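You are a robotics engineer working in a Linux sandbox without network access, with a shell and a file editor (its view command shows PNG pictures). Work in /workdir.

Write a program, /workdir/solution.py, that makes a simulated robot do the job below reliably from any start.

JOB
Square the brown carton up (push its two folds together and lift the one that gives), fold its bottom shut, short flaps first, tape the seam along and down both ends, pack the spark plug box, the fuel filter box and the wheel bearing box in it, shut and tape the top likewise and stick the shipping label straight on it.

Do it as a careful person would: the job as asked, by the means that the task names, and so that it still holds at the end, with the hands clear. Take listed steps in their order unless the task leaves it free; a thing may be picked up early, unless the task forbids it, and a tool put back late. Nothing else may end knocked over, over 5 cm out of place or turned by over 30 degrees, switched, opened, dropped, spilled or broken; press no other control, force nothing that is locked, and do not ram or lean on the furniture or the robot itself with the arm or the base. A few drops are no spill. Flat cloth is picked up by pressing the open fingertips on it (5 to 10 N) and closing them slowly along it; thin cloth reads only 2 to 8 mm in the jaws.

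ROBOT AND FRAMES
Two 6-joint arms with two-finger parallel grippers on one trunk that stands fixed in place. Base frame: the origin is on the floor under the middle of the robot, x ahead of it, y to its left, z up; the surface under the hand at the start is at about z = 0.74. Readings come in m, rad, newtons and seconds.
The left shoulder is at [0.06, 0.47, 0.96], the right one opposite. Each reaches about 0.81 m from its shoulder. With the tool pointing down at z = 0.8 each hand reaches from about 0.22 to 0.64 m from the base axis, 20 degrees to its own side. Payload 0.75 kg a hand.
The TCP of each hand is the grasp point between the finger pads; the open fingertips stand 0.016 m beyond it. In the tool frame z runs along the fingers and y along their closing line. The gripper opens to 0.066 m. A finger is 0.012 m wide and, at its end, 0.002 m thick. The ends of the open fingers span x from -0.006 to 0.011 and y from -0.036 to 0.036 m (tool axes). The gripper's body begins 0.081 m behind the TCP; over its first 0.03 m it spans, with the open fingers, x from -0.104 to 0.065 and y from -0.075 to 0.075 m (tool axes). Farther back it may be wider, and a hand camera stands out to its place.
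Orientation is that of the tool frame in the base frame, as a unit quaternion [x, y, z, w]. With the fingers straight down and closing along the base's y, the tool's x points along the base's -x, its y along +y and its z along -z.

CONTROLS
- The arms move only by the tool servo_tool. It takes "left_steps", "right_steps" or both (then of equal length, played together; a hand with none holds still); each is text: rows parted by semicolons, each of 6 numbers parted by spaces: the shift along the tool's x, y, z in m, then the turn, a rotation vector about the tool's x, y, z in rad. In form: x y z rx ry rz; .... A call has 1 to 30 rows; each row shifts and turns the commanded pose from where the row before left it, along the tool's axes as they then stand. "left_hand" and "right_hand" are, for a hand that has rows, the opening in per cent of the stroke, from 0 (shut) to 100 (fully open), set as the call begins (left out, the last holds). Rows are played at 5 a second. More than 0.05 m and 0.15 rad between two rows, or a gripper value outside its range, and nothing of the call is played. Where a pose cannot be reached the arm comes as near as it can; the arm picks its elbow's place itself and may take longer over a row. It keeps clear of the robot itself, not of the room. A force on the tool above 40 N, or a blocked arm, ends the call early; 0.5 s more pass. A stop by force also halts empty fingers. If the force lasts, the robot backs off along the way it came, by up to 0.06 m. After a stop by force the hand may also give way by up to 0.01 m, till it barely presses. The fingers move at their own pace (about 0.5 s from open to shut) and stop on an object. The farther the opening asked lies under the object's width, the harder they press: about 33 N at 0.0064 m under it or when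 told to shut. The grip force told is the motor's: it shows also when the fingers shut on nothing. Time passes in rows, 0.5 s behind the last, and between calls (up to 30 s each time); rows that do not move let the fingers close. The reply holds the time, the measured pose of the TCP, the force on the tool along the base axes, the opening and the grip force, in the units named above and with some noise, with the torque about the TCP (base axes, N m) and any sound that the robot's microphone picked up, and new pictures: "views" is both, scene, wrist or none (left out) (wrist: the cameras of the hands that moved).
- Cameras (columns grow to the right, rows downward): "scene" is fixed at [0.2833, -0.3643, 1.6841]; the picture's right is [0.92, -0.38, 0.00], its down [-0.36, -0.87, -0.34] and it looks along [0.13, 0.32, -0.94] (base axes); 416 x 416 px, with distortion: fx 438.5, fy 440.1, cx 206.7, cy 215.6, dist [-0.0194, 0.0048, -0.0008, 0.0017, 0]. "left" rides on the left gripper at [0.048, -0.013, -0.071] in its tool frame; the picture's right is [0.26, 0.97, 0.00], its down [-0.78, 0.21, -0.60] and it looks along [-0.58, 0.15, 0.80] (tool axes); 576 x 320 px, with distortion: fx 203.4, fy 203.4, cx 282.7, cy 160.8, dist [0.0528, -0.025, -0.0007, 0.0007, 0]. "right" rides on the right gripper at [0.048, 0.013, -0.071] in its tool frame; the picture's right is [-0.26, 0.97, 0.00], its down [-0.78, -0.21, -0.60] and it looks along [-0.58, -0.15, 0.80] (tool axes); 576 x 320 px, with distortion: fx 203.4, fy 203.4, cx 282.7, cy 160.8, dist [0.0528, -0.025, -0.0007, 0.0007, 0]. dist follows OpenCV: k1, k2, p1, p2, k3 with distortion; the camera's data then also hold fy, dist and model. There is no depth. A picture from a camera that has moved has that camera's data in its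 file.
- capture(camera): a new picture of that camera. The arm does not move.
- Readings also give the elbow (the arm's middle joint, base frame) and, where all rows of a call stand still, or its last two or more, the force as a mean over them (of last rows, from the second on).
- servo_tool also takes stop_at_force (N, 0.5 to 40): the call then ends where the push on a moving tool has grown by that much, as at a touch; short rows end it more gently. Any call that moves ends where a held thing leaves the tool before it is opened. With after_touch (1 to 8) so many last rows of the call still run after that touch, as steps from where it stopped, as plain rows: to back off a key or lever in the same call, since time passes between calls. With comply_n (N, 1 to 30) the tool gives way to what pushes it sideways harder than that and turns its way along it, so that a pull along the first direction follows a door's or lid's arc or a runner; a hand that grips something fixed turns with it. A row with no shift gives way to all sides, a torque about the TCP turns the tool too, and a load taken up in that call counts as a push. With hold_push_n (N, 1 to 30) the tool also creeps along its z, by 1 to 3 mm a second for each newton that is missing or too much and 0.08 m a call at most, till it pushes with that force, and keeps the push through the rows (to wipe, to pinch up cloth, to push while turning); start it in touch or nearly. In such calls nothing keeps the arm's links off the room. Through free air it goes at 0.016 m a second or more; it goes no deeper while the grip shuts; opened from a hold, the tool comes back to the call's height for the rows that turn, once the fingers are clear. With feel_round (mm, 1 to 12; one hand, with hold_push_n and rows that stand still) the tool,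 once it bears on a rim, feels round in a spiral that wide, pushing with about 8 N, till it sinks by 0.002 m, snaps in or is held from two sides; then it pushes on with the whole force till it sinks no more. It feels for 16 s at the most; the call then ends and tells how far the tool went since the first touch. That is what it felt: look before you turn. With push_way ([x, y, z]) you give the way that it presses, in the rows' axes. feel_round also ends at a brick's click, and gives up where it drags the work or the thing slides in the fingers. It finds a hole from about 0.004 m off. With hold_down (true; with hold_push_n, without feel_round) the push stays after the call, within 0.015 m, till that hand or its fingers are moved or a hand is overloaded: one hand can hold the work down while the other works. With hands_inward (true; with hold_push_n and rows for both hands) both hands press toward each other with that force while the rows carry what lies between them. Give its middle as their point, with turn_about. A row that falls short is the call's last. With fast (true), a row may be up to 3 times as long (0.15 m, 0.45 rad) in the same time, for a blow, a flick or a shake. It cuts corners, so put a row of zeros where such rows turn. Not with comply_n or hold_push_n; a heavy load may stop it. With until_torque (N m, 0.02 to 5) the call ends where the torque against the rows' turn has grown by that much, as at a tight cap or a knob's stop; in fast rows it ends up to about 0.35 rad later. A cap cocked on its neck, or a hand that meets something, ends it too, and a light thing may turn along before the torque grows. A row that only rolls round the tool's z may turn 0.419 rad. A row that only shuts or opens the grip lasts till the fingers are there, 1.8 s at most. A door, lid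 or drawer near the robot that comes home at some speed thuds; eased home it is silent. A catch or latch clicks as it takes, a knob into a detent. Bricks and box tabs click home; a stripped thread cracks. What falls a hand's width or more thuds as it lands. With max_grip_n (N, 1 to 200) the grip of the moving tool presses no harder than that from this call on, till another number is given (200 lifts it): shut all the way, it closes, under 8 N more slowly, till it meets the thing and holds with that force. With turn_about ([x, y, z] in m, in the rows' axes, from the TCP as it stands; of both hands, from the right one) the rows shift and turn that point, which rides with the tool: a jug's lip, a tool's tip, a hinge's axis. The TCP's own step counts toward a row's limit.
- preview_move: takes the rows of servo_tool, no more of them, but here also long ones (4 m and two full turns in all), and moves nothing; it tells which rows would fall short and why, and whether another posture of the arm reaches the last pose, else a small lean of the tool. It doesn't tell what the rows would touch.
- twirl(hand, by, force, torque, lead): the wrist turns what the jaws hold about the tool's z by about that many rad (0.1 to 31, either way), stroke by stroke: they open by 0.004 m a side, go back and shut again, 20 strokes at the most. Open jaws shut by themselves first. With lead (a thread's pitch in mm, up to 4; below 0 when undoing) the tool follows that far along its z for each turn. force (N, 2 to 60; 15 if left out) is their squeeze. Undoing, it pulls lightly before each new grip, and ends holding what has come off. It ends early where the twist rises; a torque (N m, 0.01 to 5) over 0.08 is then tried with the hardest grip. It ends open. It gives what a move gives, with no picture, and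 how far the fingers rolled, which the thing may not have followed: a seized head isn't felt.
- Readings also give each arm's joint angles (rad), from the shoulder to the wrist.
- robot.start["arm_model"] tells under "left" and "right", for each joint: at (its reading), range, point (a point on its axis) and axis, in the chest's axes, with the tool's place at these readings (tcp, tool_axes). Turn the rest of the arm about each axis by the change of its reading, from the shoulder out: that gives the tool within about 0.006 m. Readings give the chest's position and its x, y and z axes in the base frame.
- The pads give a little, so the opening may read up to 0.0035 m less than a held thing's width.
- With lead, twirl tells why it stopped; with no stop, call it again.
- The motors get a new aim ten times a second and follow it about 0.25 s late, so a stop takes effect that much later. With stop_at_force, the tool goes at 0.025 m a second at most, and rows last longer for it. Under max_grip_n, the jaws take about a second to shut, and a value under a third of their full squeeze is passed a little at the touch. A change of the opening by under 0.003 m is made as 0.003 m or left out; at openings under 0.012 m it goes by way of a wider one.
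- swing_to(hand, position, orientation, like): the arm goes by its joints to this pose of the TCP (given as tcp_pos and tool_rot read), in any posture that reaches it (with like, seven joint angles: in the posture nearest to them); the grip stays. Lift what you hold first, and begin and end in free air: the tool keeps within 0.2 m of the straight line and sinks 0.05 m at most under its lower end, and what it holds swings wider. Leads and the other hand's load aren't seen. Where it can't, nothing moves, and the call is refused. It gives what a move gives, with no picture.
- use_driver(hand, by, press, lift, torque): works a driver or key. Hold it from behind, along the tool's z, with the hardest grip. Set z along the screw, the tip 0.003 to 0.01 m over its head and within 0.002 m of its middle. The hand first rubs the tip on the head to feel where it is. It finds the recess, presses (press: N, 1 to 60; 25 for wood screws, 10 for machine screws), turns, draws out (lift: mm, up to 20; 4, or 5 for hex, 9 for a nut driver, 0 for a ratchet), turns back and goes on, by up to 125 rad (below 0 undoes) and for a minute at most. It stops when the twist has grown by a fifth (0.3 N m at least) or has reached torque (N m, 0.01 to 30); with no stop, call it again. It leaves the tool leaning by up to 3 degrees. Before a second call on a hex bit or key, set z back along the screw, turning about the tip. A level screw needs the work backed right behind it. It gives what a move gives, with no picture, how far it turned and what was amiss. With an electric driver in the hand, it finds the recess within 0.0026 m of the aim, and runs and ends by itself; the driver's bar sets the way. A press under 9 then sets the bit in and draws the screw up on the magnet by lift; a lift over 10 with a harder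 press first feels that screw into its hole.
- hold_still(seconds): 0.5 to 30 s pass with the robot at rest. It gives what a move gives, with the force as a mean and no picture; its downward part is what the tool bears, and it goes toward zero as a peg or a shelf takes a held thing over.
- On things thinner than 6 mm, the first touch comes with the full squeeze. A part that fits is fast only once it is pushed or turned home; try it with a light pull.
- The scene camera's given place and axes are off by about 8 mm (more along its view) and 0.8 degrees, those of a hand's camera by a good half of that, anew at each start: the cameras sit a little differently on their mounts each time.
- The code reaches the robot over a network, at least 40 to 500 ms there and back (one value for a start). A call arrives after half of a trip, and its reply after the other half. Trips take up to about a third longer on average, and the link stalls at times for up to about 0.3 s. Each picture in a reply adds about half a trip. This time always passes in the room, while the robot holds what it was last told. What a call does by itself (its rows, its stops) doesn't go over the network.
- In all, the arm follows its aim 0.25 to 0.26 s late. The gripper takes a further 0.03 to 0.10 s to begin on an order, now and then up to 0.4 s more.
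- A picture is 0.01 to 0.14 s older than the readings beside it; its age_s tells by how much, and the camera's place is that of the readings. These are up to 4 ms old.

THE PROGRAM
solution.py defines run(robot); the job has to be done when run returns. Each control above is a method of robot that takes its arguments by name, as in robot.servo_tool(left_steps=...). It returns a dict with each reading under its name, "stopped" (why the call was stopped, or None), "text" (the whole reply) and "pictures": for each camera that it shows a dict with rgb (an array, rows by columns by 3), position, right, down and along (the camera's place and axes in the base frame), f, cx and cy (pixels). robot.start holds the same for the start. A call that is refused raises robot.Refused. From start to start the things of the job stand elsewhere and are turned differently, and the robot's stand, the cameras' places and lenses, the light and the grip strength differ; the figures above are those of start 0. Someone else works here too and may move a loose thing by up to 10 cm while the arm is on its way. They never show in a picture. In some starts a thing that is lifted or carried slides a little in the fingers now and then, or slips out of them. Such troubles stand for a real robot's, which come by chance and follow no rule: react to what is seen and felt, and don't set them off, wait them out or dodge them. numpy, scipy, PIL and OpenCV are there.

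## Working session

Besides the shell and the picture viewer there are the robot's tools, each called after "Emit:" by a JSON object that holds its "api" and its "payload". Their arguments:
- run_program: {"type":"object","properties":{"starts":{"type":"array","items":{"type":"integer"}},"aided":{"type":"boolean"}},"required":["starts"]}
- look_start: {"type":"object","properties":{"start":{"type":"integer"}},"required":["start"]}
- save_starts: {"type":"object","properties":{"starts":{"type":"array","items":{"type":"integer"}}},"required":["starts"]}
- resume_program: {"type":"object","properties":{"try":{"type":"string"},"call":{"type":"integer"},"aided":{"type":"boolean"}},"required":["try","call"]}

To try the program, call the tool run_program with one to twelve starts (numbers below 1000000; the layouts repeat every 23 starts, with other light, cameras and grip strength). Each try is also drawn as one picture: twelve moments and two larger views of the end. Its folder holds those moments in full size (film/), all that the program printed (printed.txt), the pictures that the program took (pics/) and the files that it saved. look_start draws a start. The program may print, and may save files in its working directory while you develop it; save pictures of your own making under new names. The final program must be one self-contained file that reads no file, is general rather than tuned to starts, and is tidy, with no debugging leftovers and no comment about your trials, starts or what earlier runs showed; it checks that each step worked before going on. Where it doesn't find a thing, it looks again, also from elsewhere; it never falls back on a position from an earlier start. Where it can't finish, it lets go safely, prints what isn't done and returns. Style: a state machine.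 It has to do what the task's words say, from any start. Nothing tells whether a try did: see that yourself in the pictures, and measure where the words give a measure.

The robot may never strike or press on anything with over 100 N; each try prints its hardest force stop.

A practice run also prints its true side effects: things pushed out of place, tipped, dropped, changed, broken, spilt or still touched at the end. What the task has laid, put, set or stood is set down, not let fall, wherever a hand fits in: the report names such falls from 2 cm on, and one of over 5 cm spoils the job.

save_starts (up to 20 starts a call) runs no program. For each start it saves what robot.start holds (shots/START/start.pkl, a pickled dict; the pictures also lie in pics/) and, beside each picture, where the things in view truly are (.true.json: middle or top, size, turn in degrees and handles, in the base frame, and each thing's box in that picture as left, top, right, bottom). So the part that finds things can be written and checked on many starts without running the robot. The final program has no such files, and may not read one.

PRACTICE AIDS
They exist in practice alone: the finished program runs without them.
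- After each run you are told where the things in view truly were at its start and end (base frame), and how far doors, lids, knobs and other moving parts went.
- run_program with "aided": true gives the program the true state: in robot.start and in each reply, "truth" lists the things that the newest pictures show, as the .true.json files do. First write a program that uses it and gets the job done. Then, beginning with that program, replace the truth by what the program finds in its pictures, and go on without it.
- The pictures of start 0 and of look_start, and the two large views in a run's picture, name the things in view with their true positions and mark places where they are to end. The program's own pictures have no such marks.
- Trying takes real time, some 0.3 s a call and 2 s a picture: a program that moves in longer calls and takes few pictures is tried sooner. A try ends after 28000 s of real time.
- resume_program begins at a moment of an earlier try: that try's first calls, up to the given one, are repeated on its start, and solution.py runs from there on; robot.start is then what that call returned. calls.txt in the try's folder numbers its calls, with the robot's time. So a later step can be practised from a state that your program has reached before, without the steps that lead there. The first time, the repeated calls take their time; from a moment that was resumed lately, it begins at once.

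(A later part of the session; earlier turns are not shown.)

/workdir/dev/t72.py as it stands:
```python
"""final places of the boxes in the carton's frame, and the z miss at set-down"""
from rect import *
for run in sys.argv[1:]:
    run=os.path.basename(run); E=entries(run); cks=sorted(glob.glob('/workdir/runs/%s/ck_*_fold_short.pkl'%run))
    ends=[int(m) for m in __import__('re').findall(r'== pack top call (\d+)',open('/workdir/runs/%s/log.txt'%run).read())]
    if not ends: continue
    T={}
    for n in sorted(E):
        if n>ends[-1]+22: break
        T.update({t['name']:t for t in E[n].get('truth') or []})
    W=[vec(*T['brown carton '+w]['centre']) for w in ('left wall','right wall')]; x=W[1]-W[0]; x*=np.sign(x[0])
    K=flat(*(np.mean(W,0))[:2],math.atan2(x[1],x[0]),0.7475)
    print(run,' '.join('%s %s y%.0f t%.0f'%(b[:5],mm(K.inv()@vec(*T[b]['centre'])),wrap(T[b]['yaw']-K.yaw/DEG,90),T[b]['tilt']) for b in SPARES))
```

Emit:
{"api": "run_program", "payload": {"starts": [70,72,74,76,80,82,87,89], "aided": true}}

```text
start 70: the program ran to its end; ended at 794 s after 550 calls; force stops 2, the hardest at 40 N; side effects: none; picture: runs/116_start70/film.png
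truly, at the start (base frame, m): spark plug box middle [0.282, -0.351, 0.759], turned -91.0 degrees; brown carton inside top [0.346, 0.067, 0.818], turned -93.0 degrees; fuel filter box middle [0.357, -0.377, 0.763], turned -91.0 degrees; wheel bearing box middle [0.363, -0.267, 0.758], turned -91.0 degrees; shipping label middle [0.488, -0.343, 0.821], turned -91.0 degrees; brown carton back bottom flap middle [0.293, -0.08, 0.751], turned to 0.0 degrees (shut 90.0, open 0.0); brown carton front bottom flap middle [0.302, 0.07, 0.742], turned to 0.0 degrees (shut 90.0, open 0.0); brown carton back wall middle [0.382, -0.085, 0.751], turned to 178.0 degrees (shut 90.0, open 0.0); brown carton left bottom flap middle [0.307, 0.105, 0.748], turned to 0.0 degrees (shut 90.0, open 0.0); brown carton left wall middle [0.392, 0.1, 0.748], turned to 2.0 degrees (shut 90.0, open 0.0); brown carton back top flap middle [0.471, -0.09, 0.751], turned to 0.0 degrees (shut 90.0, open 0.0); brown carton front top flap middle [0.479, 0.06, 0.742], turned to 0.0 degrees (shut 90.0, open 0.0); brown carton left top flap middle [0.477, 0.095, 0.748], turned to 0.0 degrees (shut 90.0, open 0.0); spares board middle [0.408, -0.322, 0.743], turned -91.0 degrees; label feeder middle [0.514, -0.343, 0.783], turned -91.0 degrees; red tape gun middle [0.449, 0.31, 0.775], turned 5.0 degrees
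truly, at the end (base frame, m): brown carton middle [0.402, 0.206, 0.854], turned 47.0 degrees; spark plug box middle [0.483, 0.179, 0.779], turned -135.0 degrees; fuel filter box middle [0.497, 0.151, 0.769], turned -135.0 degrees; shipping label middle [0.487, -0.343, 0.821], turned -91.0 degrees; brown carton front top flap middle [0.433, 0.177, 0.932], turned to 6.4 degrees (shut 90.0, open 0.0); brown carton left top flap middle [0.418, 0.094, 0.864], turned to 87.8 degrees (shut 90.0, open 0.0); brown carton left wall middle [0.378, 0.08, 0.82], turned to 87.4 degrees (shut 90.0, open 0.0); brown carton right top flap middle [0.523, 0.198, 0.868], turned to 79.7 degrees (shut 90.0, open 0.0); brown carton right bottom flap middle [0.491, 0.228, 0.778], turned to 89.7 degrees (shut 90.0, open 0.0); brown carton back top flap middle [0.547, 0.078, 0.851], turned to -34.2 degrees (shut 90.0, open 0.0); red tape gun middle [0.443, 0.332, 0.775], turned 1.0 degrees; tape gun board middle [0.449, 0.33, 0.743], turned -87.0 degrees; brown carton back wall middle [0.507, 0.117, 0.786], turned to 92.6 degrees (shut 90.0, open 0.0); spares board middle [0.408, -0.322, 0.743], turned -91.0 degrees
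truly, parts that move: brown carton back bottom flap turns from 90 (shut) to 0 (open) degrees: 0 at the start, -40.5 to 90.3 on the way, 90 at the end; brown carton front bottom flap turns from 90 (shut) to 0 (open) degrees: 0 at the start, -42.1 to 90.3 on the way, 90 at the end; brown carton back wall turns from 90 (shut) to 0 (open) degrees: 178 at the start, 45 to 178 on the way, 92.6 at the end; brown carton left bottom flap turns from 90 (shut) to 0 (open) degrees: 0 at the start, 0 to 154.5 on the way, 89.8 at the end; brown carton left wall turns from 90 (shut) to 0 (open) degrees: 2 at the start, 2 to 135 on the way, 87.4 at the end; brown carton back top flap turns from 90 (shut) to 0 (open) degrees: 0 at the start, -114.1 to 2.9 on the way, -34.2 at the end; brown carton front top flap turns from 90 (shut) to 0 (open) degrees: 0 at the start, -114.6 to 32.9 on the way, 6.4 at the end; brown carton left top flap turns from 90 (shut) to 0 (open) degrees: 0 at the start, 0 to 153 on the way, 87.8 at the end
In square: the move was stopped: stopped in row 4 (left hand): the force on the tool passed its limit at 40 N (the readings are from after the stop); the commanded pose is now the measured one.
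In fold_long: the move was stopped: stopped in row 22 (left hand): the force on the tool passed its limit at 40 N (the readings are from after the stop); the commanded pose is now the measured one.
In place: the carton was not found.
Not done: shut and tape its top; stick the label straight on it.

start 72: the program ran to its end; ended at 1116 s after 600 calls; force stops 0; side effects: none; picture: runs/116_start72/film.png
truly, at the start (base frame, m): spark plug box middle [0.29, -0.354, 0.759], turned -95.0 degrees; brown carton inside top [0.338, 0.072, 0.818], turned -78.0 degrees; fuel filter box middle [0.363, -0.385, 0.763], turned -95.0 degrees; wheel bearing box middle [0.377, -0.276, 0.758], turned -95.0 degrees; shipping label middle [0.495, -0.361, 0.821], turned -95.0 degrees; brown carton back bottom flap middle [0.326, -0.084, 0.751], turned to 0.0 degrees (shut 90.0, open 0.0); brown carton front bottom flap middle [0.295, 0.063, 0.742], turned to 0.0 degrees (shut 90.0, open 0.0); brown carton left bottom flap middle [0.291, 0.098, 0.748], turned to 0.0 degrees (shut 90.0, open 0.0); brown carton right bottom flap middle [0.337, -0.117, 0.744], turned to -0.0 degrees (shut 90.0, open 0.0); brown carton back wall middle [0.413, -0.065, 0.751], turned to 178.0 degrees (shut 90.0, open 0.0); brown carton left wall middle [0.375, 0.116, 0.748], turned to 2.0 degrees (shut 90.0, open 0.0); brown carton back top flap middle [0.5, -0.047, 0.751], turned to 0.0 degrees (shut 90.0, open 0.0); brown carton front top flap middle [0.469, 0.1, 0.742], turned to 0.0 degrees (shut 90.0, open 0.0); brown carton left top flap middle [0.458, 0.133, 0.748], turned to 0.0 degrees (shut 90.0, open 0.0); label feeder middle [0.521, -0.363, 0.783], turned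 -95.0 degrees; spares board middle [0.417, -0.334, 0.743], turned -95.0 degrees
truly, at the end (base frame, m): brown carton middle [0.373, 0.125, 0.792], turned 42.0 degrees; shipping label middle [0.446, 0.044, 0.845], turned -47.0 degrees; spares board middle [0.418, -0.334, 0.743], turned -95.0 degrees; label feeder middle [0.522, -0.363, 0.783], turned -95.0 degrees; red tape gun middle [0.478, 0.305, 0.775], turned 0.0 degrees; tape gun board middle [0.486, 0.306, 0.743], turned -89.0 degrees
truly, parts that move: brown carton back bottom flap turns from 90 (shut) to 0 (open) degrees: 0 at the start, -44.2 to 90.3 on the way, 90.1 at the end; brown carton front bottom flap turns from 90 (shut) to 0 (open) degrees: 0 at the start, -42.3 to 90.3 on the way, 90.1 at the end; brown carton left bottom flap turns from 90 (shut) to 0 (open) degrees: 0 at the start, 0 to 153.5 on the way, 89.8 at the end; brown carton right bottom flap turns from 90 (shut) to 0 (open) degrees: -0 at the start, -0 to 152.4 on the way, 89.8 at the end; brown carton back wall turns from 90 (shut) to 0 (open) degrees: 178 at the start, 45 to 178 on the way, 90.3 at the end; brown carton left wall turns from 90 (shut) to 0 (open) degrees: 2 at the start, 2 to 135 on the way, 89.7 at the end; brown carton back top flap turns from 90 (shut) to 0 (open) degrees: 0 at the start, -114.2 to 90.3 on the way, 90.3 at the end; brown carton front top flap turns from 90 (shut) to 0 (open) degrees: 0 at the start, -114.7 to 90.3 on the way, 90.3 at the end
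The job is done.

start 74: the program ran to its end; ended at 990 s after 692 calls; force stops 0; side effects: none; picture: runs/116_start74/film.png
truly, at the start (base frame, m): spark plug box middle [0.339, -0.328, 0.759], turned -88.0 degrees; brown carton inside top [0.379, 0.082, 0.818], turned -88.0 degrees; fuel filter box middle [0.415, -0.351, 0.763], turned -88.0 degrees; wheel bearing box middle [0.416, -0.241, 0.758], turned -88.0 degrees; shipping label middle [0.544, -0.312, 0.821], turned -88.0 degrees; brown carton front bottom flap middle [0.335, 0.081, 0.742], turned to 0.0 degrees (shut 90.0, open 0.0); brown carton left bottom flap middle [0.337, 0.116, 0.748], turned to 0.0 degrees (shut 90.0, open 0.0); brown carton back bottom flap middle [0.34, -0.069, 0.751], turned to 0.0 degrees (shut 90.0, open 0.0); brown carton left wall middle [0.422, 0.119, 0.748], turned to 2.0 degrees (shut 90.0, open 0.0); brown carton back wall middle [0.429, -0.066, 0.751], turned to 178.0 degrees (shut 90.0, open 0.0); brown carton front top flap middle [0.512, 0.087, 0.742], turned to 0.0 degrees (shut 90.0, open 0.0); brown carton left top flap middle [0.507, 0.122, 0.748], turned to 0.0 degrees (shut 90.0, open 0.0); brown carton back top flap middle [0.517, -0.063, 0.751], turned to 0.0 degrees (shut 90.0, open 0.0); spares board middle [0.463, -0.294, 0.743], turned -88.0 degrees; label feeder middle [0.57, -0.311, 0.783], turned -88.0 degrees; red tape gun middle [0.536, 0.32, 0.775], turned 3.0 degrees
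truly, at the end (base frame, m): brown carton middle [0.371, 0.118, 0.792], turned 43.0 degrees; shipping label middle [0.447, 0.038, 0.845], turned -47.0 degrees; spares board middle [0.463, -0.294, 0.743], turned -88.0 degrees; red tape gun middle [0.535, 0.32, 0.775], turned 1.0 degrees
truly, parts that move: brown carton front bottom flap turns from 90 (shut) to 0 (open) degrees: 0 at the start, -44.9 to 90.3 on the way, 90 at the end; brown carton left bottom flap turns from 90 (shut) to 0 (open) degrees: 0 at the start, 0 to 153.4 on the way, 89.8 at the end; brown carton back bottom flap turns from 90 (shut) to 0 (open) degrees: 0 at the start, -39.7 to 90.3 on the way, 90 at the end; brown carton left wall turns from 90 (shut) to 0 (open) degrees: 2 at the start, 2 to 135 on the way, 88.4 at the end; brown carton back wall turns from 90 (shut) to 0 (open) degrees: 178 at the start, 45 to 178 on the way, 91.6 at the end; brown carton front top flap turns from 90 (shut) to 0 (open) degrees: 0 at the start, -113.3 to 90.3 on the way, 90.3 at the end; brown carton left top flap turns from 90 (shut) to 0 (open) degrees: 0 at the start, 0 to 152.7 on the way, 90 at the end; brown carton back top flap turns from 90 (shut) to 0 (open) degrees: 0 at the start, -113.9 to 90.3 on the way, 90.3 at the end
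In square: the carton did not open between the hands.
The job is done.

start 76: the program ran to its end; ended at 932 s after 636 calls; force stops 0; side effects: none; picture: runs/116_start76/film.png
truly, at the start (base frame, m): spark plug box middle [0.339, -0.31, 0.759], turned -88.0 degrees; brown carton inside top [0.421, 0.093, 0.819], turned -84.0 degrees; fuel filter box middle [0.415, -0.332, 0.763], turned -88.0 degrees; wheel bearing box middle [0.416, -0.222, 0.758], turned -88.0 degrees; shipping label middle [0.543, -0.292, 0.821], turned -88.0 degrees; brown carton left bottom flap middle [0.377, 0.124, 0.749], turned to 0.0 degrees (shut 90.0, open 0.0); brown carton front bottom flap middle [0.377, 0.089, 0.742], turned to 0.0 degrees (shut 90.0, open 0.0); brown carton left wall middle [0.462, 0.133, 0.748], turned to 2.0 degrees (shut 90.0, open 0.0); brown carton back bottom flap middle [0.393, -0.06, 0.751], turned to -0.0 degrees (shut 90.0, open 0.0); brown carton back wall middle [0.481, -0.051, 0.751], turned to 178.0 degrees (shut 90.0, open 0.0); brown carton right bottom flap middle [0.4, -0.095, 0.745], turned to 0.4 degrees (shut 90.0, open 0.0); brown carton left top flap middle [0.546, 0.142, 0.748], turned to 0.0 degrees (shut 90.0, open 0.0); brown carton front top flap middle [0.554, 0.107, 0.742], turned to 0.1 degrees (shut 90.0, open 0.0); brown carton right wall middle [0.485, -0.086, 0.745], turned to 2.0 degrees (shut 90.0, open 0.0); brown carton back top flap middle [0.569, -0.042, 0.751], turned to 0.0 degrees (shut 90.0, open 0.0); spares board middle [0.463, -0.275, 0.743], turned -88.0 degrees
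truly, at the end (base frame, m): brown carton middle [0.369, 0.117, 0.792], turned 42.0 degrees; shipping label middle [0.447, 0.035, 0.845], turned -48.0 degrees; spares board middle [0.463, -0.275, 0.743], turned -88.0 degrees
truly, parts that move: brown carton left bottom flap turns from 90 (shut) to 0 (open) degrees: 0 at the start, 0 to 154 on the way, 89.9 at the end; brown carton front bottom flap turns from 90 (shut) to 0 (open) degrees: 0 at the start, -41.6 to 90.3 on the way, 90.1 at the end; brown carton left wall turns from 90 (shut) to 0 (open) degrees: 2 at the start, 2 to 135 on the way, 88.3 at the end; brown carton back bottom flap turns from 90 (shut) to 0 (open) degrees: -0 at the start, -41.8 to 90.3 on the way, 90 at the end; brown carton back wall turns from 90 (shut) to 0 (open) degrees: 178 at the start, 45 to 178 on the way, 91.7 at the end; brown carton right bottom flap turns from 90 (shut) to 0 (open) degrees: 0.4 at the start, 0.3 to 153.6 on the way, 89.9 at the end; brown carton left top flap turns from 90 (shut) to 0 (open) degrees: 0 at the start, 0 to 152.6 on the way, 90 at the end; brown carton front top flap turns from 90 (shut) to 0 (open) degrees: 0.1 at the start, -113.7 to 90.3 on the way, 90.3 at the end
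The job is done.

start 80: the program ran to its end; ended at 1105 s after 621 calls; force stops 0; side effects: none; picture: runs/116_start80/film.png
truly, at the start (base frame, m): spark plug box middle [0.305, -0.307, 0.759], turned -86.0 degrees; brown carton inside top [0.359, 0.111, 0.818], turned -83.0 degrees; fuel filter box middle [0.382, -0.327, 0.763], turned -86.0 degrees; wheel bearing box middle [0.379, -0.217, 0.758], turned -86.0 degrees; shipping label middle [0.509, -0.282, 0.821], turned -86.0 degrees; brown carton left bottom flap middle [0.315, 0.141, 0.748], turned to 0.0 degrees (shut 90.0, open 0.0); brown carton front bottom flap middle [0.316, 0.106, 0.742], turned to 0.0 degrees (shut 90.0, open 0.0); brown carton left wall middle [0.399, 0.152, 0.748], turned to 2.0 degrees (shut 90.0, open 0.0); brown carton back bottom flap middle [0.334, -0.043, 0.751], turned to 0.0 degrees (shut 90.0, open 0.0); brown carton back wall middle [0.422, -0.032, 0.751], turned to 178.0 degrees (shut 90.0, open 0.0); brown carton left top flap middle [0.484, 0.162, 0.748], turned to 0.0 degrees (shut 90.0, open 0.0); brown carton front top flap middle [0.492, 0.128, 0.742], turned to 0.0 degrees (shut 90.0, open 0.0); brown carton back top flap middle [0.51, -0.021, 0.751], turned to 0.0 degrees (shut 90.0, open 0.0); spares board middle [0.428, -0.268, 0.743], turned -86.0 degrees; label feeder middle [0.535, -0.28, 0.783], turned -86.0 degrees; red tape gun middle [0.476, 0.36, 0.775], turned -4.0 degrees
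truly, at the end (base frame, m): brown carton middle [0.367, 0.129, 0.792], turned 43.0 degrees; shipping label middle [0.447, 0.046, 0.845], turned -46.0 degrees; red tape gun middle [0.456, 0.349, 0.775], turned -9.0 degrees; tape gun board middle [0.478, 0.359, 0.743], turned -94.0 degrees; spares board middle [0.428, -0.268, 0.743], turned -86.0 degrees; label feeder middle [0.535, -0.28, 0.783], turned -86.0 degrees; washing tub middle [0.62, -0.565, 0.79], turned 180.0 degrees
truly, parts that move: brown carton left bottom flap turns from 90 (shut) to 0 (open) degrees: 0 at the start, -0.1 to 154.1 on the way, 89.8 at the end; brown carton front bottom flap turns from 90 (shut) to 0 (open) degrees: 0 at the start, -41.3 to 90.3 on the way, 90.1 at the end; brown carton left wall turns from 90 (shut) to 0 (open) degrees: 2 at the start, 2 to 135 on the way, 88.4 at the end; brown carton back bottom flap turns from 90 (shut) to 0 (open) degrees: 0 at the start, -42.2 to 90.3 on the way, 90.1 at the end; brown carton back wall turns from 90 (shut) to 0 (open) degrees: 178 at the start, 45 to 178 on the way, 91.6 at the end; brown carton left top flap turns from 90 (shut) to 0 (open) degrees: 0 at the start, 0 to 153 on the way, 90 at the end; brown carton front top flap turns from 90 (shut) to 0 (open) degrees: 0 at the start, -113.9 to 90.3 on the way, 90.3 at the end; brown carton back top flap turns from 90 (shut) to 0 (open) degrees: 0 at the start, -115.1 to 90.3 on the way, 90.3 at the end
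The job is done.

start 82: the program ran to its end; ended at 642 s after 393 calls; force stops 0; side effects: none; picture: runs/116_start82/film.png
truly, at the start (base frame, m): spark plug box middle [0.35, -0.306, 0.759], turned -93.0 degrees; brown carton inside top [0.389, 0.096, 0.818], turned -94.0 degrees; fuel filter box middle [0.424, -0.334, 0.763], turned -93.0 degrees; wheel bearing box middle [0.434, -0.224, 0.758], turned -93.0 degrees; shipping label middle [0.555, -0.305, 0.821], turned -93.0 degrees; brown carton front bottom flap middle [0.344, 0.1, 0.742], turned to 0.0 degrees (shut 90.0, open 0.0); brown carton left bottom flap middle [0.351, 0.135, 0.748], turned to 0.0 degrees (shut 90.0, open 0.0); brown carton back bottom flap middle [0.333, -0.05, 0.751], turned to 0.0 degrees (shut 90.0, open 0.0); brown carton left wall middle [0.436, 0.128, 0.748], turned to 2.0 degrees (shut 90.0, open 0.0); brown carton back wall middle [0.421, -0.056, 0.751], turned to 178.0 degrees (shut 90.0, open 0.0); brown carton left top flap middle [0.52, 0.121, 0.748], turned to 0.0 degrees (shut 90.0, open 0.0); brown carton front top flap middle [0.522, 0.086, 0.742], turned to 0.0 degrees (shut 90.0, open 0.0); brown carton back top flap middle [0.51, -0.063, 0.751], turned to 0.0 degrees (shut 90.0, open 0.0); spares board middle [0.476, -0.281, 0.743], turned -93.0 degrees; label feeder middle [0.581, -0.306, 0.783], turned -93.0 degrees
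truly, at the end (base frame, m): brown carton middle [0.303, 0.097, 0.792], turned 32.0 degrees; spark plug box middle [0.366, 0.06, 0.76], turned -148.0 degrees; brown carton inside top [0.343, 0.032, 0.748], turned 32.0 degrees; fuel filter box middle [0.376, 0.02, 0.763], turned 31.0 degrees; wheel bearing box middle [0.495, -0.298, 0.758], turned -91.0 degrees; shipping label middle [0.554, -0.309, 0.821], turned -91.0 degrees; spares board middle [0.476, -0.283, 0.743], turned -93.0 degrees; label feeder middle [0.58, -0.31, 0.783], turned -91.0 degrees; brown carton back top flap middle [0.406, -0.058, 0.862], turned to -60.4 degrees (shut 90.0, open 0.0); brown carton back wall middle [0.389, -0.03, 0.792], turned to 92.0 degrees (shut 90.0, open 0.0); brown carton back bottom flap middle [0.368, 0.002, 0.742], turned to 90.2 degrees (shut 90.0, open 0.0); brown carton left top flap middle [0.251, -0.026, 0.877], turned to 0.6 degrees (shut 90.0, open 0.0); brown carton left wall middle [0.251, -0.026, 0.792], turned to 88.0 degrees (shut 90.0, open 0.0); brown carton left bottom flap middle [0.283, -0.005, 0.746], turned to 89.9 degrees (shut 90.0, open 0.0); brown carton front top flap middle [0.285, 0.126, 0.86], turned to -63.8 degrees (shut 90.0, open 0.0); washing tub middle [0.67, -0.565, 0.79], turned 180.0 degrees
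truly, parts that move: brown carton front bottom flap turns from 90 (shut) to 0 (open) degrees: 0 at the start, -42.5 to 90.3 on the way, 90.2 at the end; brown carton left bottom flap turns from 90 (shut) to 0 (open) degrees: 0 at the start, 0 to 153.7 on the way, 89.9 at the end; brown carton back bottom flap turns from 90 (shut) to 0 (open) degrees: 0 at the start, -45.9 to 90.3 on the way, 90.2 at the end; brown carton left wall turns from 90 (shut) to 0 (open) degrees: 2 at the start, 2 to 135 on the way, 88 at the end; brown carton back wall turns from 90 (shut) to 0 (open) degrees: 178 at the start, 45 to 178 on the way, 92 at the end; brown carton left top flap turns from 90 (shut) to 0 (open) degrees: 0 at the start, 0 to 0.6 on the way, 0.6 at the end; brown carton front top flap turns from 90 (shut) to 0 (open) degrees: 0 at the start, -113.6 to 2.4 on the way, -63.8 at the end; brown carton back top flap turns from 90 (shut) to 0 (open) degrees: 0 at the start, -115.5 to 1.7 on the way, -60.4 at the end
In free_box: a hand is held up by something.
In free_box: the wheel bearing box lies where the fingers cannot get at it.
In free_box: the wheel bearing box lies where the fingers cannot get at it.
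Not done: pack the wheel bearing box; shut and tape its top; stick the label straight on it.

start 87: the program ran to its end; ended at 993 s after 661 calls; force stops 0; side effects: none; picture: runs/116_start87/film.png
truly, at the start (base frame, m): spark plug box middle [0.295, -0.321, 0.759], turned -88.0 degrees; brown carton inside top [0.361, 0.114, 0.818], turned -102.0 degrees; fuel filter box middle [0.371, -0.343, 0.763], turned -88.0 degrees; wheel bearing box middle [0.371, -0.233, 0.758], turned -88.0 degrees; shipping label middle [0.499, -0.302, 0.821], turned -88.0 degrees; label feeder middle [0.525, -0.301, 0.783], turned -88.0 degrees; spares board middle [0.418, -0.286, 0.743], turned -88.0 degrees; brown carton left bottom flap middle [0.329, 0.157, 0.748], turned to 0.0 degrees (shut 90.0, open 0.0); brown carton front bottom flap middle [0.318, 0.123, 0.742], turned to 0.0 degrees (shut 90.0, open 0.0); brown carton left wall middle [0.412, 0.139, 0.748], turned to 2.0 degrees (shut 90.0, open 0.0); brown carton back bottom flap middle [0.286, -0.023, 0.751], turned to 0.0 degrees (shut 90.0, open 0.0); brown carton back wall middle [0.373, -0.042, 0.751], turned to 178.0 degrees (shut 90.0, open 0.0); brown carton left top flap middle [0.495, 0.12, 0.748], turned to 0.0 degrees (shut 90.0, open 0.0); brown carton front top flap middle [0.492, 0.085, 0.742], turned to 0.0 degrees (shut 90.0, open 0.0); brown carton right wall middle [0.365, -0.077, 0.744], turned to 2.0 degrees (shut 90.0, open 0.0); brown carton back top flap middle [0.46, -0.061, 0.751], turned to 0.0 degrees (shut 90.0, open 0.0)
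truly, at the end (base frame, m): brown carton middle [0.366, 0.118, 0.792], turned 42.0 degrees; shipping label middle [0.443, 0.037, 0.845], turned -47.0 degrees; red tape gun middle [0.497, 0.345, 0.775], turned 0.0 degrees; spares board middle [0.418, -0.286, 0.743], turned -88.0 degrees; tape gun board middle [0.503, 0.344, 0.743], turned -88.0 degrees; label feeder middle [0.525, -0.301, 0.783], turned -88.0 degrees; washing tub middle [0.62, -0.565, 0.79], turned 180.0 degrees
truly, parts that move: brown carton left bottom flap turns from 90 (shut) to 0 (open) degrees: 0 at the start, 0 to 153.3 on the way, 89.8 at the end; brown carton front bottom flap turns from 90 (shut) to 0 (open) degrees: 0 at the start, -43.9 to 90.3 on the way, 90.1 at the end; brown carton left wall turns from 90 (shut) to 0 (open) degrees: 2 at the start, 2 to 135 on the way, 88.3 at the end; brown carton back bottom flap turns from 90 (shut) to 0 (open) degrees: 0 at the start, -42.1 to 90.3 on the way, 90 at the end; brown carton back wall turns from 90 (shut) to 0 (open) degrees: 178 at the start, 45 to 178 on the way, 91.7 at the end; brown carton left top flap turns from 90 (shut) to 0 (open) degrees: 0 at the start, 0 to 153.2 on the way, 90 at the end; brown carton front top flap turns from 90 (shut) to 0 (open) degrees: 0 at the start, -112.7 to 90.3 on the way, 90.3 at the end; brown carton right wall turns from 90 (shut) to 0 (open) degrees: 2 at the start, 2 to 135 on the way, 88.3 at the end
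In fold_long: a long flap got away from the fingers.
The job is done.

start 89: the program ran to its end; ended at 1024 s after 651 calls; force stops 0; side effects: none; picture: runs/116_start89/film.png
truly, at the start (base frame, m): spark plug box middle [0.355, -0.325, 0.759], turned -90.0 degrees; brown carton inside top [0.42, 0.105, 0.818], turned -90.0 degrees; fuel filter box middle [0.43, -0.35, 0.763], turned -90.0 degrees; wheel bearing box middle [0.435, -0.24, 0.758], turned -90.0 degrees; shipping label middle [0.56, -0.315, 0.821], turned -90.0 degrees; brown carton left bottom flap middle [0.38, 0.14, 0.748], turned to 0.0 degrees (shut 90.0, open 0.0); brown carton front bottom flap middle [0.376, 0.105, 0.742], turned to 0.0 degrees (shut 90.0, open 0.0); spares board middle [0.48, -0.295, 0.743], turned -90.0 degrees; brown carton left wall middle [0.465, 0.14, 0.748], turned to 2.0 degrees (shut 90.0, open 0.0); brown carton right bottom flap middle [0.38, -0.08, 0.744], turned to -0.0 degrees (shut 90.0, open 0.0); brown carton back bottom flap middle [0.376, -0.045, 0.751], turned to 0.0 degrees (shut 90.0, open 0.0); label feeder middle [0.586, -0.315, 0.783], turned -90.0 degrees; brown carton back wall middle [0.465, -0.045, 0.751], turned to 178.0 degrees (shut 90.0, open 0.0); brown carton left top flap middle [0.55, 0.14, 0.748], turned to 0.0 degrees (shut 90.0, open 0.0); brown carton front top flap middle [0.554, 0.105, 0.742], turned to 0.0 degrees (shut 90.0, open 0.0); brown carton back top flap middle [0.554, -0.045, 0.751], turned to 0.0 degrees (shut 90.0, open 0.0)
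truly, at the end (base frame, m): brown carton middle [0.372, 0.121, 0.792], turned 42.0 degrees; shipping label middle [0.446, 0.042, 0.845], turned -46.0 degrees; red tape gun middle [0.473, 0.343, 0.775], turned -1.0 degrees; tape gun board middle [0.48, 0.34, 0.743], turned -90.0 degrees; spares board middle [0.48, -0.295, 0.743], turned -90.0 degrees
truly, parts that move: brown carton left bottom flap turns from 90 (shut) to 0 (open) degrees: 0 at the start, 0 to 153.2 on the way, 89.9 at the end; brown carton front bottom flap turns from 90 (shut) to 0 (open) degrees: 0 at the start, -43.1 to 90.3 on the way, 90.1 at the end; brown carton left wall turns from 90 (shut) to 0 (open) degrees: 2 at the start, 2 to 135 on the way, 88.4 at the end; brown carton right bottom flap turns from 90 (shut) to 0 (open) degrees: -0 at the start, -0 to 152.8 on the way, 89.7 at the end; brown carton back bottom flap turns from 90 (shut) to 0 (open) degrees: 0 at the start, -40 to 90.3 on the way, 90.1 at the end; brown carton back wall turns from 90 (shut) to 0 (open) degrees: 178 at the start, 45 to 178 on the way, 91.6 at the end; brown carton left top flap turns from 90 (shut) to 0 (open) degrees: 0 at the start, 0 to 152.9 on the way, 90 at the end; brown carton front top flap turns from 90 (shut) to 0 (open) degrees: 0 at the start, -113.6 to 90.3 on the way, 90.3 at the end
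In fetch_label: the label is not on its feeder.
The job is done.
```

```bash
cd /workdir; grep -n "" runs/116_start70/log.txt | cut -c1-210 | tail -32; echo; tail -22 runs/116_start82/log.txt | cut -c1-210; cd dev; python3 t72.py ../runs/116*
```

```text
454:  #510 stops so far: 2, the hardest at 40 N
455:  #511 stops so far: 2, the hardest at 40 N
456: 514 fit carton ok v3 0.71/524 d21,8.5 [404, 73, 792] h34.0 [1, 87, 79, 53, 115] TRUE [405, 77, 792] h33.3 s2.4 Bt-18 Fb90 Ft7 Lt88 Rb90 Rt80
457:  #515 stops so far: 2, the hardest at 40 N
458:== place top call 515 t752
459:  #516 stops so far: 2, the hardest at 40 N
460:  #517 stops so far: 2, the hardest at 40 N
461:  #518 stops so far: 2, the hardest at 40 N
462: 518 exp a hand is held up by s: l[-1, 1, -2] F[0, 2, 5] r[4, -1, 6] F[0, -3, 6]
463:  #519 stops so far: 2, the hardest at 40 N
464: 522 fit carton NO v3 0.20/340 d22,6.2 [388, 58, 792] h40.2 [1, 91, 83, 38, 115] TRUE [455, 86, 830] h41.4 s2.0 Bb90 Bt-45 Fb90 Ft7 Lb90 Lt88 Rb90 Rt80 rise-0/41
465:  #523 stops so far: 2, the hardest at 40 N
466: 526 fit carton ok v3 0.65/519 d54,0.5 [435, 118, 792] h34.5 [1, 88, 80, 52, 148] TRUE [434, 121, 792] h34.3 s2.5 Bt-34 Fb90 Ft6 Lt88 Rb90 Rt80
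467:  #527 stops so far: 2, the hardest at 40 N
468:  #528 stops so far: 2, the hardest at 40 N
469:  #529 stops so far: 2, the hardest at 40 N
470:  #530 stops so far: 2, the hardest at 40 N
471:  #531 stops so far: 2, the hardest at 40 N
472:  #532 stops so far: 2, the hardest at 40 N
473: 535 fit carton NO v3 0.17/372 d17,2.0 [418, 116, 792] h32.5 [1, 97, 82, 53, 136] TRUE [458, 158, 823] h46.1 s2.5 Bb90 Bt-61 Fb90 Ft6 Lt88 Rb90 Rt80 rise0/30
474:  #536 stops so far: 2, the hardest at 40 N
475: 539 fit carton NO v3 0.09/629 d10,1.5 [435, 128, 792] h33.0 [1, 97, 79, 61, 141] TRUE [454, 162, 820] h46.8 s2.6 Bt-34 Ft6 Lt88 Rb90 Rt80 rise0/26
476: 539 fit carton NO v3 0.16/552 d17,11.7 [467, 163, 792] h35.7 [1, 97, 79, 60, 148] TRUE [454, 162, 820] h46.8 s2.6 Bt-34 Ft6 Lt88 Rb90 Rt80 rise0/26
477:  #540 stops so far: 2, the hardest at 40 N
478: 543 fit carton NO v3 0.18/660 d34,6.6 [455, 145, 792] h41.1 [1, 112, 66, 63, 132] TRUE [454, 162, 820] h46.8 s2.6 Bt-34 Ft6 Lt88 Rb90 Rt80 rise0/26
479: 543 fit carton NO v3 0.23/610 d8,6.0 [462, 158, 792] h41.4 [1, 108, 76, 78, 136] TRUE [454, 162, 820] h46.8 s2.6 Bt-34 Ft6 Lt88 Rb90 Rt80 rise0/26
480:  #544 stops so far: 2, the hardest at 40 N
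481: 547 fit carton NO v3 0.23/583 d33,8.3 [456, 143, 792] h42.8 [0, 92, 62, 60, 129] TRUE [454, 162, 820] h46.8 s2.6 Bt-34 Ft6 Lt88 Rb90 Rt80 rise-0/26
482: 547 fit carton NO v3 0.08/656 d16,4.3 [483, 123, 792] h-18.0 [1, 112, 79, 56, 122] TRUE [454, 162, 820] h46.8 s2.6 Bt-34 Ft6 Lt88 Rb90 Rt80 rise-0/26
483:TROUBLE place top call 547 the carton was not found ['p7_carton.py", line 190, in place', 'p7_carton.py", line 163, in carry', 'p5_cell.py", line 205, in approach']
484:TRUE [454, 162, 820] h46.8 s2.6 Bt-34 Ft6 Lt88 Rb90 Rt80 rise-0/26
485:END t791 wall 963 calls 550 undone 2

 348 fit carton ok v3 0.82/339 d0,0.2 [342, 20, 792] h22.3 [2, 2, 1, -62, -63] TRUE [341, 18, 792] h22.3 s1.6 Bb90 Bt-65 Fb90 Ft-64 Lb90
 349 gauge [-1, -1, -3] [0.1, -1.4, 0.1] [] TRUE [-7, -3, -1] yaw-1 tilt0
 356 fit carton ok v3 0.84/357 d1,0.3 [342, 19, 792] h22.7 [2, 2, 0, -62, -63] TRUE [340, 16, 792] h22.1 s2.1 Bb90 Bt-65 Fb90 Ft-64 Lb90
== place top call 357 t587
== fetch_box top call 357 t587
 360 fit wheel  NO v2 0.00/64 d34,1.2 [465, -239, 758] h-3.8 TRUE [495, -296, 758] y-91
 360 fit wheel  ok v2 0.70/23 d3,0.9 [505, -292, 758] h-3.2 TRUE [495, -296, 758] y-91
== free_box top call 361 t591
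 364 exp a hand is held up by s: r[8, 38, 42] F[10, 29, 21]
TROUBLE free_box top call 364 a hand is held up by something ['p8_job.py", line 284, in free_box', 'p1_core.py", line 502, in settle', 'p1_core.py", line 475, in expect']
TRUE [346, 34, 792] h32.2 s1.9 Bt-60 Fb90 Ft-64
== fetch_box top call 373 t614
 376 fit wheel  ok v2 0.67/43 d6,1.0 [498, -294, 758] h-2.2 TRUE [495, -298, 758] y-91
== free_box top call 377 t620
TROUBLE free_box top call 377 the wheel bearing box lies where the fingers cannot get at it ['p8_job.py", line 280, in free_box', 'p8_job.py", line 275, in best_pull']
TRUE [346, 34, 792] h32.1 s2.0 Bb90 Bt-60 Ft-64 Lb90
== fetch_box top call 386 t636
 389 fit wheel  ok v2 0.73/51 d1,1.1 [498, -295, 758] h-1.1 TRUE [495, -298, 758] y-91
== free_box top call 390 t639
TROUBLE free_box top call 390 the wheel bearing box lies where the fingers cannot get at it ['p8_job.py", line 280, in free_box', 'p8_job.py", line 275, in best_pull']
TRUE [346, 34, 792] h32.1 s2.0 Bb90 Bt-60 Ft-64 Lb90
END t639 wall 754 calls 393 undone 3
116_start70 spark [32, 13, 12] y-0 t4 fuel  [27, -27, 16] y-0 t5 wheel [-49, -1, 11] y-0 t0
116_start72 spark [31, 14, 12] y1 t4 fuel  [24, -28, 15] y-2 t5 wheel [-49, -2, 11] y1 t0
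116_start74 spark [26, 16, 12] y0 t4 fuel  [25, -25, 15] y0 t5 wheel [-47, 1, 11] y1 t0
116_start76 spark [33, 15, 12] y1 t4 fuel  [23, -27, 15] y2 t4 wheel [-51, 0, 11] y2 t0
116_start80 spark [33, 15, 12] y0 t4 fuel  [25, -28, 15] y0 t4 wheel [-48, 2, 11] y0 t0
116_start82 spark [31, 12, 12] y-0 t4 fuel  [19, -28, 15] y-1 t4 wheel [-49, -358, 10] y-33 t0
116_start87 spark [33, 16, 12] y-1 t4 fuel  [25, -28, 15] y-1 t5 wheel [-47, -3, 11] y-1 t0
116_start89 spark [32, 13, 12] y1 t4 fuel  [24, -28, 15] y-2 t4 wheel [-49, -2, 11] y-1 t0
```

```bash
cd /workdir; cat src/p7_carton.py
```

```text
# ---------------------------------------------------------------- squaring, turning and folding the carton

LANE = flat(0.43, 0.025, 0, TABLE)                # where the carton is opened and tumbled
WORK = {"bottom": flat(0.375, 0.035, 34 * DEG, TABLE), "packing": flat(0.348, 0.022, 24 * DEG, TABLE),
        "top": flat(0.423, 0.064, 42.5 * DEG, TABLE)}

# Stations of forks_on_folds. The tube is opened well past square, as it springs back, and then rolled onto an end wall.
OPENING = np.array([(8, 0, -0.035, 12, 2, 21, 0), (14, 0, -0.035, 13, 3, 16, 0), (22, 0, -0.035, 15, 4, 10, 0),
                    (30, 0, -0.035, 17, 6, 7, 0), (45, 4, -0.044, 22, 8, 4, 0), (60, 11, -0.052, 27, 8, 3, 0),
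                    (90, 22, -0.09, 36, 8, 3, 0), (115, 35, -0.11, 44, 12, 3, 0), (130, 41, -0.12, 50, 16, 3, 0),
                    (138, 45, -0.13, 54, 20, 4, 0.001), (136, 55, -0.1, 46, 28, 5, 0.002),
                    (136, 66, -0.065, 37, 37, 5, 0.002), (134, 76, -0.02, 30, 44, 5, 0.002),
                    (120, 78, 0, 30, 44, 3, 0.001), (104, 82, 0.04, 28, 44, 2, 0), (88, 85, 0.068, 28, 42, 1, -0.001)])
LANDING = LANE @ Pose(0.058 * Y)                  # where that crease ends up
FORK_TRIES = ((10, 2, 24), (9, 3, 26), (12, 1, 22))   # tilts of the left and right fingers, and push
# Where along its fold the right hand may stand, and its opening there.
FORK_SEATS = ((0, STROKE), (0.012, 0.054), (-0.012, 0.054), (0, 0.04), (0.02, 0.04), (-0.02, 0.04), (0.028, 0.024), (-0.028, 0.024))
SQUEEZE, LIFT = 14.0, 0.015
SQUEEZE_SHEAR = 2 * DEG                           # what the squeeze itself does to an open carton
SPLAY = {"bottom": (45, 22), "top": (115, 63)}    # how far the long flaps are bent outward, and where they stay


class Folder(Cell):
    """The states that work on the carton itself. Each returns the name of the next."""

    carton = spares_board = None
    boxes = ()                                    # those that are not yet packed
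    end = "bottom"                                # the end that is being worked on
    shorts_down = False
    attempt = 0                                   # how often the present state has been entered before
    failed = None                                 # the state in which the carton was last seen to be amiss

    def flaps(self, *which):
        return self.carton.shape[list(which)] / DEG

    @property
    def splayed(self):
        return self.flaps(LEFT, RIGHT).max() < 14 - SPLAY[self.end][1]

    @property
    def loose(self):
        """Whether no flap keeps the carton square."""
        return self.end == "bottom" and not self.shorts_down

    @property
    def bench(self):
        """Where the carton has to stand for what comes next."""
        return WORK["packing" if self.end == "top" and (self.boxes or self.splayed) else self.end]

    def astray(self, leeway):
        shift, swing = self.footing().gap(self.bench)
        return max(shift / 0.01, swing / (2.5 * DEG)) > leeway

    def fork_room(self, place, shift=0.0, width=STROKE):
        """How much room the hands have at the folds of a flat carton that lies at the place."""
        gaps = []
        for arm, tilt, frame, opening, spared in zip(self.both, FORK_TRIES[0], (place, place @ Pose(shift * X)),
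                                                     (STROKE, width), (None, self.spares_board)):
            poses = [fork(arm.side, frame, arm.side * 0.19, 0.004 * (arm.side < 0), tilt)[0], forks_on_folds(arm.side, frame, *OPENING[4])[0]]
            gaps.append(self.leeway(arm, poses, 1, self.obstacles(self.carton, self.table, spared), opening, 0.15))
        return min(gaps)

    def best_seat(self):
        return max(FORK_SEATS, key=lambda seat: min(self.fork_room(self.carton.pose, *seat), 0.005) + 0.03 * seat[1])

    def best_place(self):
        """The place near by that leaves most room at the folds, and that the flat carton can be slid to."""
        now = self.carton.pose

        def worth(place):
            shift, swing = now.gap(place)
            return min(self.fork_room(place), 0.012) - 0.03 * shift - 0.004 * swing - 0.02 * abs(place.p[0] - 0.45)

        places = [flat(x, y, yaw * DEG, TABLE) for x in (0.42, 0.45, 0.48)
                  for y in now.p[1] + np.arange(-0.06, 0.061, 0.006) for yaw in range(-20, 21, 5)]
        return next(self.slides(self.carton, places, worth), now)

    def make_room(self):
        """Slides the flat carton along the table if the fingers cannot get behind both of its folds."""
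        blank, hands = self.carton, self.both
        if self.fork_room(blank.pose, *self.best_seat()) > 0.0045 - 0.0025 * self.attempt:
            return "square"
        self.approach(blank, lambda: {arm: dragging(arm.side, blank.pose, 0.05)[0] for arm in hands}, 1,
                      left_hand=100, right_hand=100)
        start, goal = blank.pose, self.best_place()
        self.follow(hands, dragging, [(start, 0.01)], speed=0.08)
        self.follow(hands, dragging, [(start,)], speed=0.02)
        self.press({arm: -9 * Z for arm in hands})
        beyond = start.toward(goal, 1.2)
        self.press({arm: dragging(arm.side, start, 0, 9, beyond)[1] for arm in hands}, 2)
        self.follow(hands, dragging, [(start.toward(goal, t), 0, 9, beyond) for t in (0.25, 0.5, 0.75, 1)], speed=0.02, spin=0.2)
        self.expect(hands, 0.02, "the flat carton does not slide")
        self.press({arm: 0 * Z for arm in hands})
        self.follow(hands, dragging, [(goal, 0.05)], speed=0.08)
        blank.pose = goal
        self.find(blank, hands)
        return "make_room"

    def square(self):
        """Pushes the two folds together, lifts the right one, and leaves the opened tube on an end wall."""
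        blank, hands = self.carton, self.both
        left_tilt, right_tilt, push = FORK_TRIES[self.attempt % len(FORK_TRIES)]
        shift, width = self.best_seat()

        def beside(side, out, left_up, right_up, force=0.0, left_down=0.0, right_down=0.0):
            if side > 0:
                return fork(1, blank.pose, out, left_up, left_tilt, force, left_down)
            return fork(-1, blank.pose @ Pose(shift * X), -out, right_up, right_tilt, force, right_down)

        def opening(side, way, *station):
            return forks_on_folds(side, blank.pose.toward(LANE, way) @ Pose(shift * X * (side < 0)), *station)

        self.approach(blank, lambda: {arm: beside(arm.side, 0.193, 0.05, 0.05)[0] for arm in hands}, 1,
                      left_hand=100, right_hand=100 * width / STROKE)
        if self.fork_room(blank.pose, shift, width) < -0.002:
            raise Trouble("there is no room for the fingers behind the folds")
        self.follow(hands, beside, [(0.193, 0.016, 0.016)], speed=0.08)
        self.settle(*hands)
        self.follow(hands, beside, [(0.191, 0, 0.006)], speed=0.03)
        self.press({self.left: -7 * Z}, 3)
        self.follow(hands, beside, [(0.1835, -0.0015, 0.003, 0, 4, 2)], speed=0.02)
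        self.press({arm: beside(arm.side, 0.1835, 0, 0, push, 9, 2)[1] for arm in hands})
        self.expect(hands, 0.01, "the fingers slid over a fold of the flat carton")
        self.follow(hands, beside, [(0.1835, -0.0015, 0.017, push, 9)], speed=0.01)
        self.expect(hands, 0.009, "the fold was not lifted")
        stations = np.column_stack([np.interp(range(len(OPENING)), (4, 8), (0, 1)), OPENING])
        for first, last in ((0, 3), (3, 5), (5, 9), (9, len(stations) - 1)):
            self.follow(hands, opening, make_interp_spline(range(len(stations)), stations, 1)(
                np.linspace(first, last, 3 * (last - first) + 1)), speed=0.04 if last < 6 else 0.06)
            self.expect(hands, 0.012, "the carton did not open between the hands")
        self.move({self.left: [self.left.target.shifted(d) for d in (0.03 * Y, vec(0, 0.09, 0.03))],
                   self.right: [self.right.target.shifted(d) for d in (vec(0, -0.02, 0.01), vec(0, -0.06, 0.15))]}, speed=0.08)
        self.adopt(make_tube(LANDING))
        self.find(self.carton, hands)
        return "stand_up"

    def adopt(self, carton):
        """Takes this for the model of the carton from now on."""
        self.things[self.things.index(self.carton)] = self.carton = carton

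    def footing(self):
        """Where the carton is on the table; for a lying one that leans, where it will be once it is squared."""
        K = self.carton.pose
        middle = K.p - 0.75 * END * K.R[2, 0] * K.R[:, 0]
        return flat(*middle[:2], math.atan2(-K.R[0, 1], K.R[1, 1]), TABLE)

    def carry(self, pitch, stops, leans):
        """Takes the carton between the hands as it lies at the pitch, and tips and turns it through the stops.

        Each stop is a place and a pitch. The leans turn the left and right fingers about the line between the hands.
        """
        carton, hands = self.carton, self.both
        above, ahead = 0.032 * (self.end == "top"), 0.016 * (not self.loose)      # keep the left hand off the robot's stand
        eaves = 0.05 * (self.end == "top" and self.splayed)
        wide = 0.03 + eaves + END * abs(math.sin(carton.shape[0])) * (pitch != 0)

        def holding(side, place, pitch, lift=0.0, force=0.0, out=0.0, shear=0.0):
            middle = carton.stood(place, pitch).shifted(lift * Z) @ Pose((ahead * (side > 0) - side * SIDE * shear, 0, above))
            return palm(side, middle, leans[side < 0], force, out)

        self.approach(carton, lambda: {arm: holding(arm.side, self.footing(), pitch, 0.015, out=wide)[0] for arm in hands},
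                      -1, left_hand=100, right_hand=0)
        start = (self.footing(), pitch)
        shear = carton.shape[0] - SQUEEZE_SHEAR if pitch == 0 and self.loose else 0.0
        carton.shape[0] = 0
        self.follow(hands, holding, [(*start, 0, 0, out, shear) for out in (wide - 0.015, 0)], speed=0.03)
        self.press({arm: holding(arm.side, *start, 0, SQUEEZE)[1] for arm in hands})
        self.expect(hands, 0.012, "the carton is not between the hands")
        self.follow(hands, holding, [(*start, LIFT, SQUEEZE)], speed=0.04)
        for (a, first), (b, last) in zip([start, *stops], stops):
            self.follow(hands, holding, [(a.toward(b, t), first + t * (last - first), LIFT, SQUEEZE)
                                         for t in np.linspace(0.1, 1, 10)], speed=0.08, spin=0.4)
            carton.pose = carton.stood(b, last)
            self.expect(hands, 0.012, "the carton slipped from between the hands")
        self.follow(hands, holding, [(*stops[-1], -0.001, SQUEEZE)], speed=0.02)
        self.press({arm: 0 * Z for arm in hands})
        self.follow(hands, holding, [(*stops[-1], 0.002, 0, 0.012), (*stops[-1], 0.035, 0, 0.03 + 1.2 * eaves)], speed=0.04)

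    def stand_up(self):
        """Stands the lying carton up, with the end that points toward the robot on top."""
        self.carry(-90, [(LANE, -10), (self.bench, 0)], (20, 10))
        self.find(self.carton, self.both)
        return "place"

    def place(self):
        """Sets the standing carton right if it is not square or not where the arms can work on it."""
        if self.astray(2 if self.loose else 1.4 if self.bench is WORK["packing"] else 1) or self.loose and abs(self.carton.shape[0]) > 5.5 * DEG:
            self.carry(0, [(self.bench, 0)], (15 * (not self.loose), 0))
            self.find(self.carton, self.both)
            return "place"
        if self.shorts_down:
            return "fold_long"
        if not self.splayed:
            return "splay"
        return "fetch_box" if self.end == "top" and self.boxes else "fold_short"

    def lay_down(self):
        """Tips the carton, whose bottom is taped, away from the robot, so that its top points toward it."""
        self.carry(0, [(LANE, 10), (LANE, 90)], (-15, -15))
        self.find(self.carton, self.both)
        return "turn_to_top"

    def turn_to_top(self):
        self.adopt(Carton(self.carton.pose @ Pose(R=ry(math.pi)), [0] * 5 + [90 * DEG] * 4))
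        self.end, self.shorts_down = "top", False
        return "stand_up"

    def guesses(self):
        """How the carton may lie after the last failure, each way with the state that goes on from there."""
        if self.failed in ("make_room", "square"):
            return [("make_room", make_flat_carton(LANE)), ("stand_up", make_tube(LANDING))]
        shape, splay = self.carton.shape, -SPLAY[self.end][1]
        if self.failed == "stand_up":
            ways = [("stand_up", -90, shape), ("place", 0, shape)]
        elif self.failed == "lay_down":
            ways = [("turn_to_top", 90, shape), ("lay_down", 0, shape)]
        else:
            flaps = itertools.product([88], (splay, 35, 90)) if self.shorts_down else itertools.product((0, 45, 88), (0, splay))
            ways = [("place", 0, np.r_[shape[0], np.repeat(angles, 2) * DEG, shape[5:]]) for angles in flaps]
        return [(state, Carton(self.carton.stood(self.footing(), pitch), shape)) for state, pitch, shape in ways]

    def find_carton(self):
        """Looks how the carton lies after something has gone wrong with it."""
        x, y, z = EYES_FAR[self.attempt % len(EYES_FAR)]
        views = self.look_at(LANE @ (0.1 * Z), {arm: (x, y * arm.side, z) for arm in self.both})
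        guesses, shares = self.guesses(), []
        for _, guess in guesses:
            seek(guess, views, 0.12, 0.6)
            shares.append(refine(guess, views, self.obstacles(self.carton, self.table), guess.spread, Pose(guess.pose.p))[0])
        if max(shares) < 0.45:
            raise Trouble("the carton does not lie in any way that can be worked on")
        state, guess = guesses[np.argmax(shares)]
        self.adopt(guess)
        return state

    def bend(self, grip, stations, speed=0.04, within=0.011):
        """Leads both hands along the arcs of two flaps."""
        self.follow(self.both, grip, [(self.carton.pose, *np.atleast_1d(station)) for station in stations], speed=speed)
        self.expect(self.both, within, "a flap does not give")

    def rise(self, height):
        self.move({arm: arm.target.shifted(height * Z) for arm in self.both})

    def splay(self):
        """Bends the long flaps outward, so that the hands have room over the opening."""
        carton, hands = self.carton, self.both
        self.approach(carton, lambda: {arm: splaying(arm.side, carton.pose, -3)[0].shifted(0.045 * Z) for arm in hands}, 1,
                      left_hand=0, right_hand=0)
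        self.bend(splaying, [(-3, 0)], 0.06)
        self.settle(*hands)
        most, rest = SPLAY[self.end]
        self.bend(splaying, np.arange(5, most + 1, 10))
        self.pause(2)
        self.bend(splaying, [(angle, 0) for angle in np.linspace(most - 20, 0.5 * rest - 8, 4)], 0.06)
        self.rise(0.06)
        carton.shape[[LEFT, RIGHT]] = -rest * DEG
        self.find(carton, hands)
        if not self.splayed:
            raise Trouble("the long flaps did not stay open")
        return "place"

    def fold_short(self):
        """Folds both short flaps deep into the carton, so that they spring back no farther than level.

        They only pass between the long walls while the carton is square; opposite shifts of the hands shear it so.
        """
        carton, hands = self.carton, self.both
        self.approach(carton, lambda: {arm: folding_short(arm.side, carton.pose, -10)[0].shifted(0.045 * Z) for arm in hands},
                      1, left_hand=0, right_hand=0)
        self.bend(folding_short, [(-10, 0)], 0.08)
        self.settle(*hands)
        self.bend(folding_short, (0, 15, 30, 45, 60), within=0.014)
        for aside, angles in ((0.004, (65, 75, 90, 105)), (0.009, [105]), (-0.002, [105])):
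            self.bend(folding_short, [(angle, 1, aside * self.loose) for angle in angles], within=0.02)
            if max((arm.pose.p - arm.target.p)[2] for arm in hands) < 0.008:
                break
        else:
            raise Trouble("the short flaps do not pass between the long walls")
        self.bend(folding_short, (120, 135, 146, 156), within=0.013)
        self.pause(2.5)
        self.bend(folding_short, [(angle, 0) for angle in (120, 90, 55)], 0.05)
        self.rise(0.04)
        carton.shape[[NEAR, FAR]] = 88 * DEG
        self.find(carton, hands)
        if self.flaps(NEAR, FAR).min() < 76:
            raise Trouble("the short flaps did not stay down")
        self.shorts_down = True
        return "fold_long"

    def fold_long(self):
        """Folds the long flaps over the short ones and leaves the right hand on both."""
        carton, (left, right) = self.carton, self.both
        first = self.flaps(LEFT, RIGHT).min()
        self.approach(carton, lambda: {arm: folding_long(arm.side, carton.pose, first, 0, 0.02)[0].shifted(0.06 * Z)
                                       for arm in self.both}, 1, left_hand=0, right_hand=0)
        self.bend(folding_long, [(first, 0, 0.02)], 0.1)
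        self.settle(left, right)
        self.bend(folding_long, [(first, 0.3), *np.linspace(min(first + 8, 90), 90, 13)], within=0.012)
        K = carton.pose
        carton.shape[1:5] = 90 * DEG
        self.move({right: straddling(K, -0.015, 0.008)}, speed=0.005, right_hand=100)
        self.move({right: [straddling(K, -0.003, 0.008), straddling(K)]}, speed=0.02)
        self.press({right: -18 * Z, left: 0 * Z})
        self.move({left: left.target.back(0.1).shifted(0.05 * Z)}, left_hand=100)
        self.expect([right], 0.009, "the long flaps are not down")
        self.find(carton, [left])
        if self.flaps(LEFT, RIGHT).min() < 80:
            raise Trouble("a long flap got away from the fingers")
        if not self.astray(1.3):
            return "fetch_gun"
        self.press({right: 0 * Z})
        self.move({right: right.target.shifted(0.08 * Z)}, speed=0.05)
        carton.shape[[LEFT, RIGHT]] = 35 * DEG
        self.find(carton, self.both)
        return "place"
```

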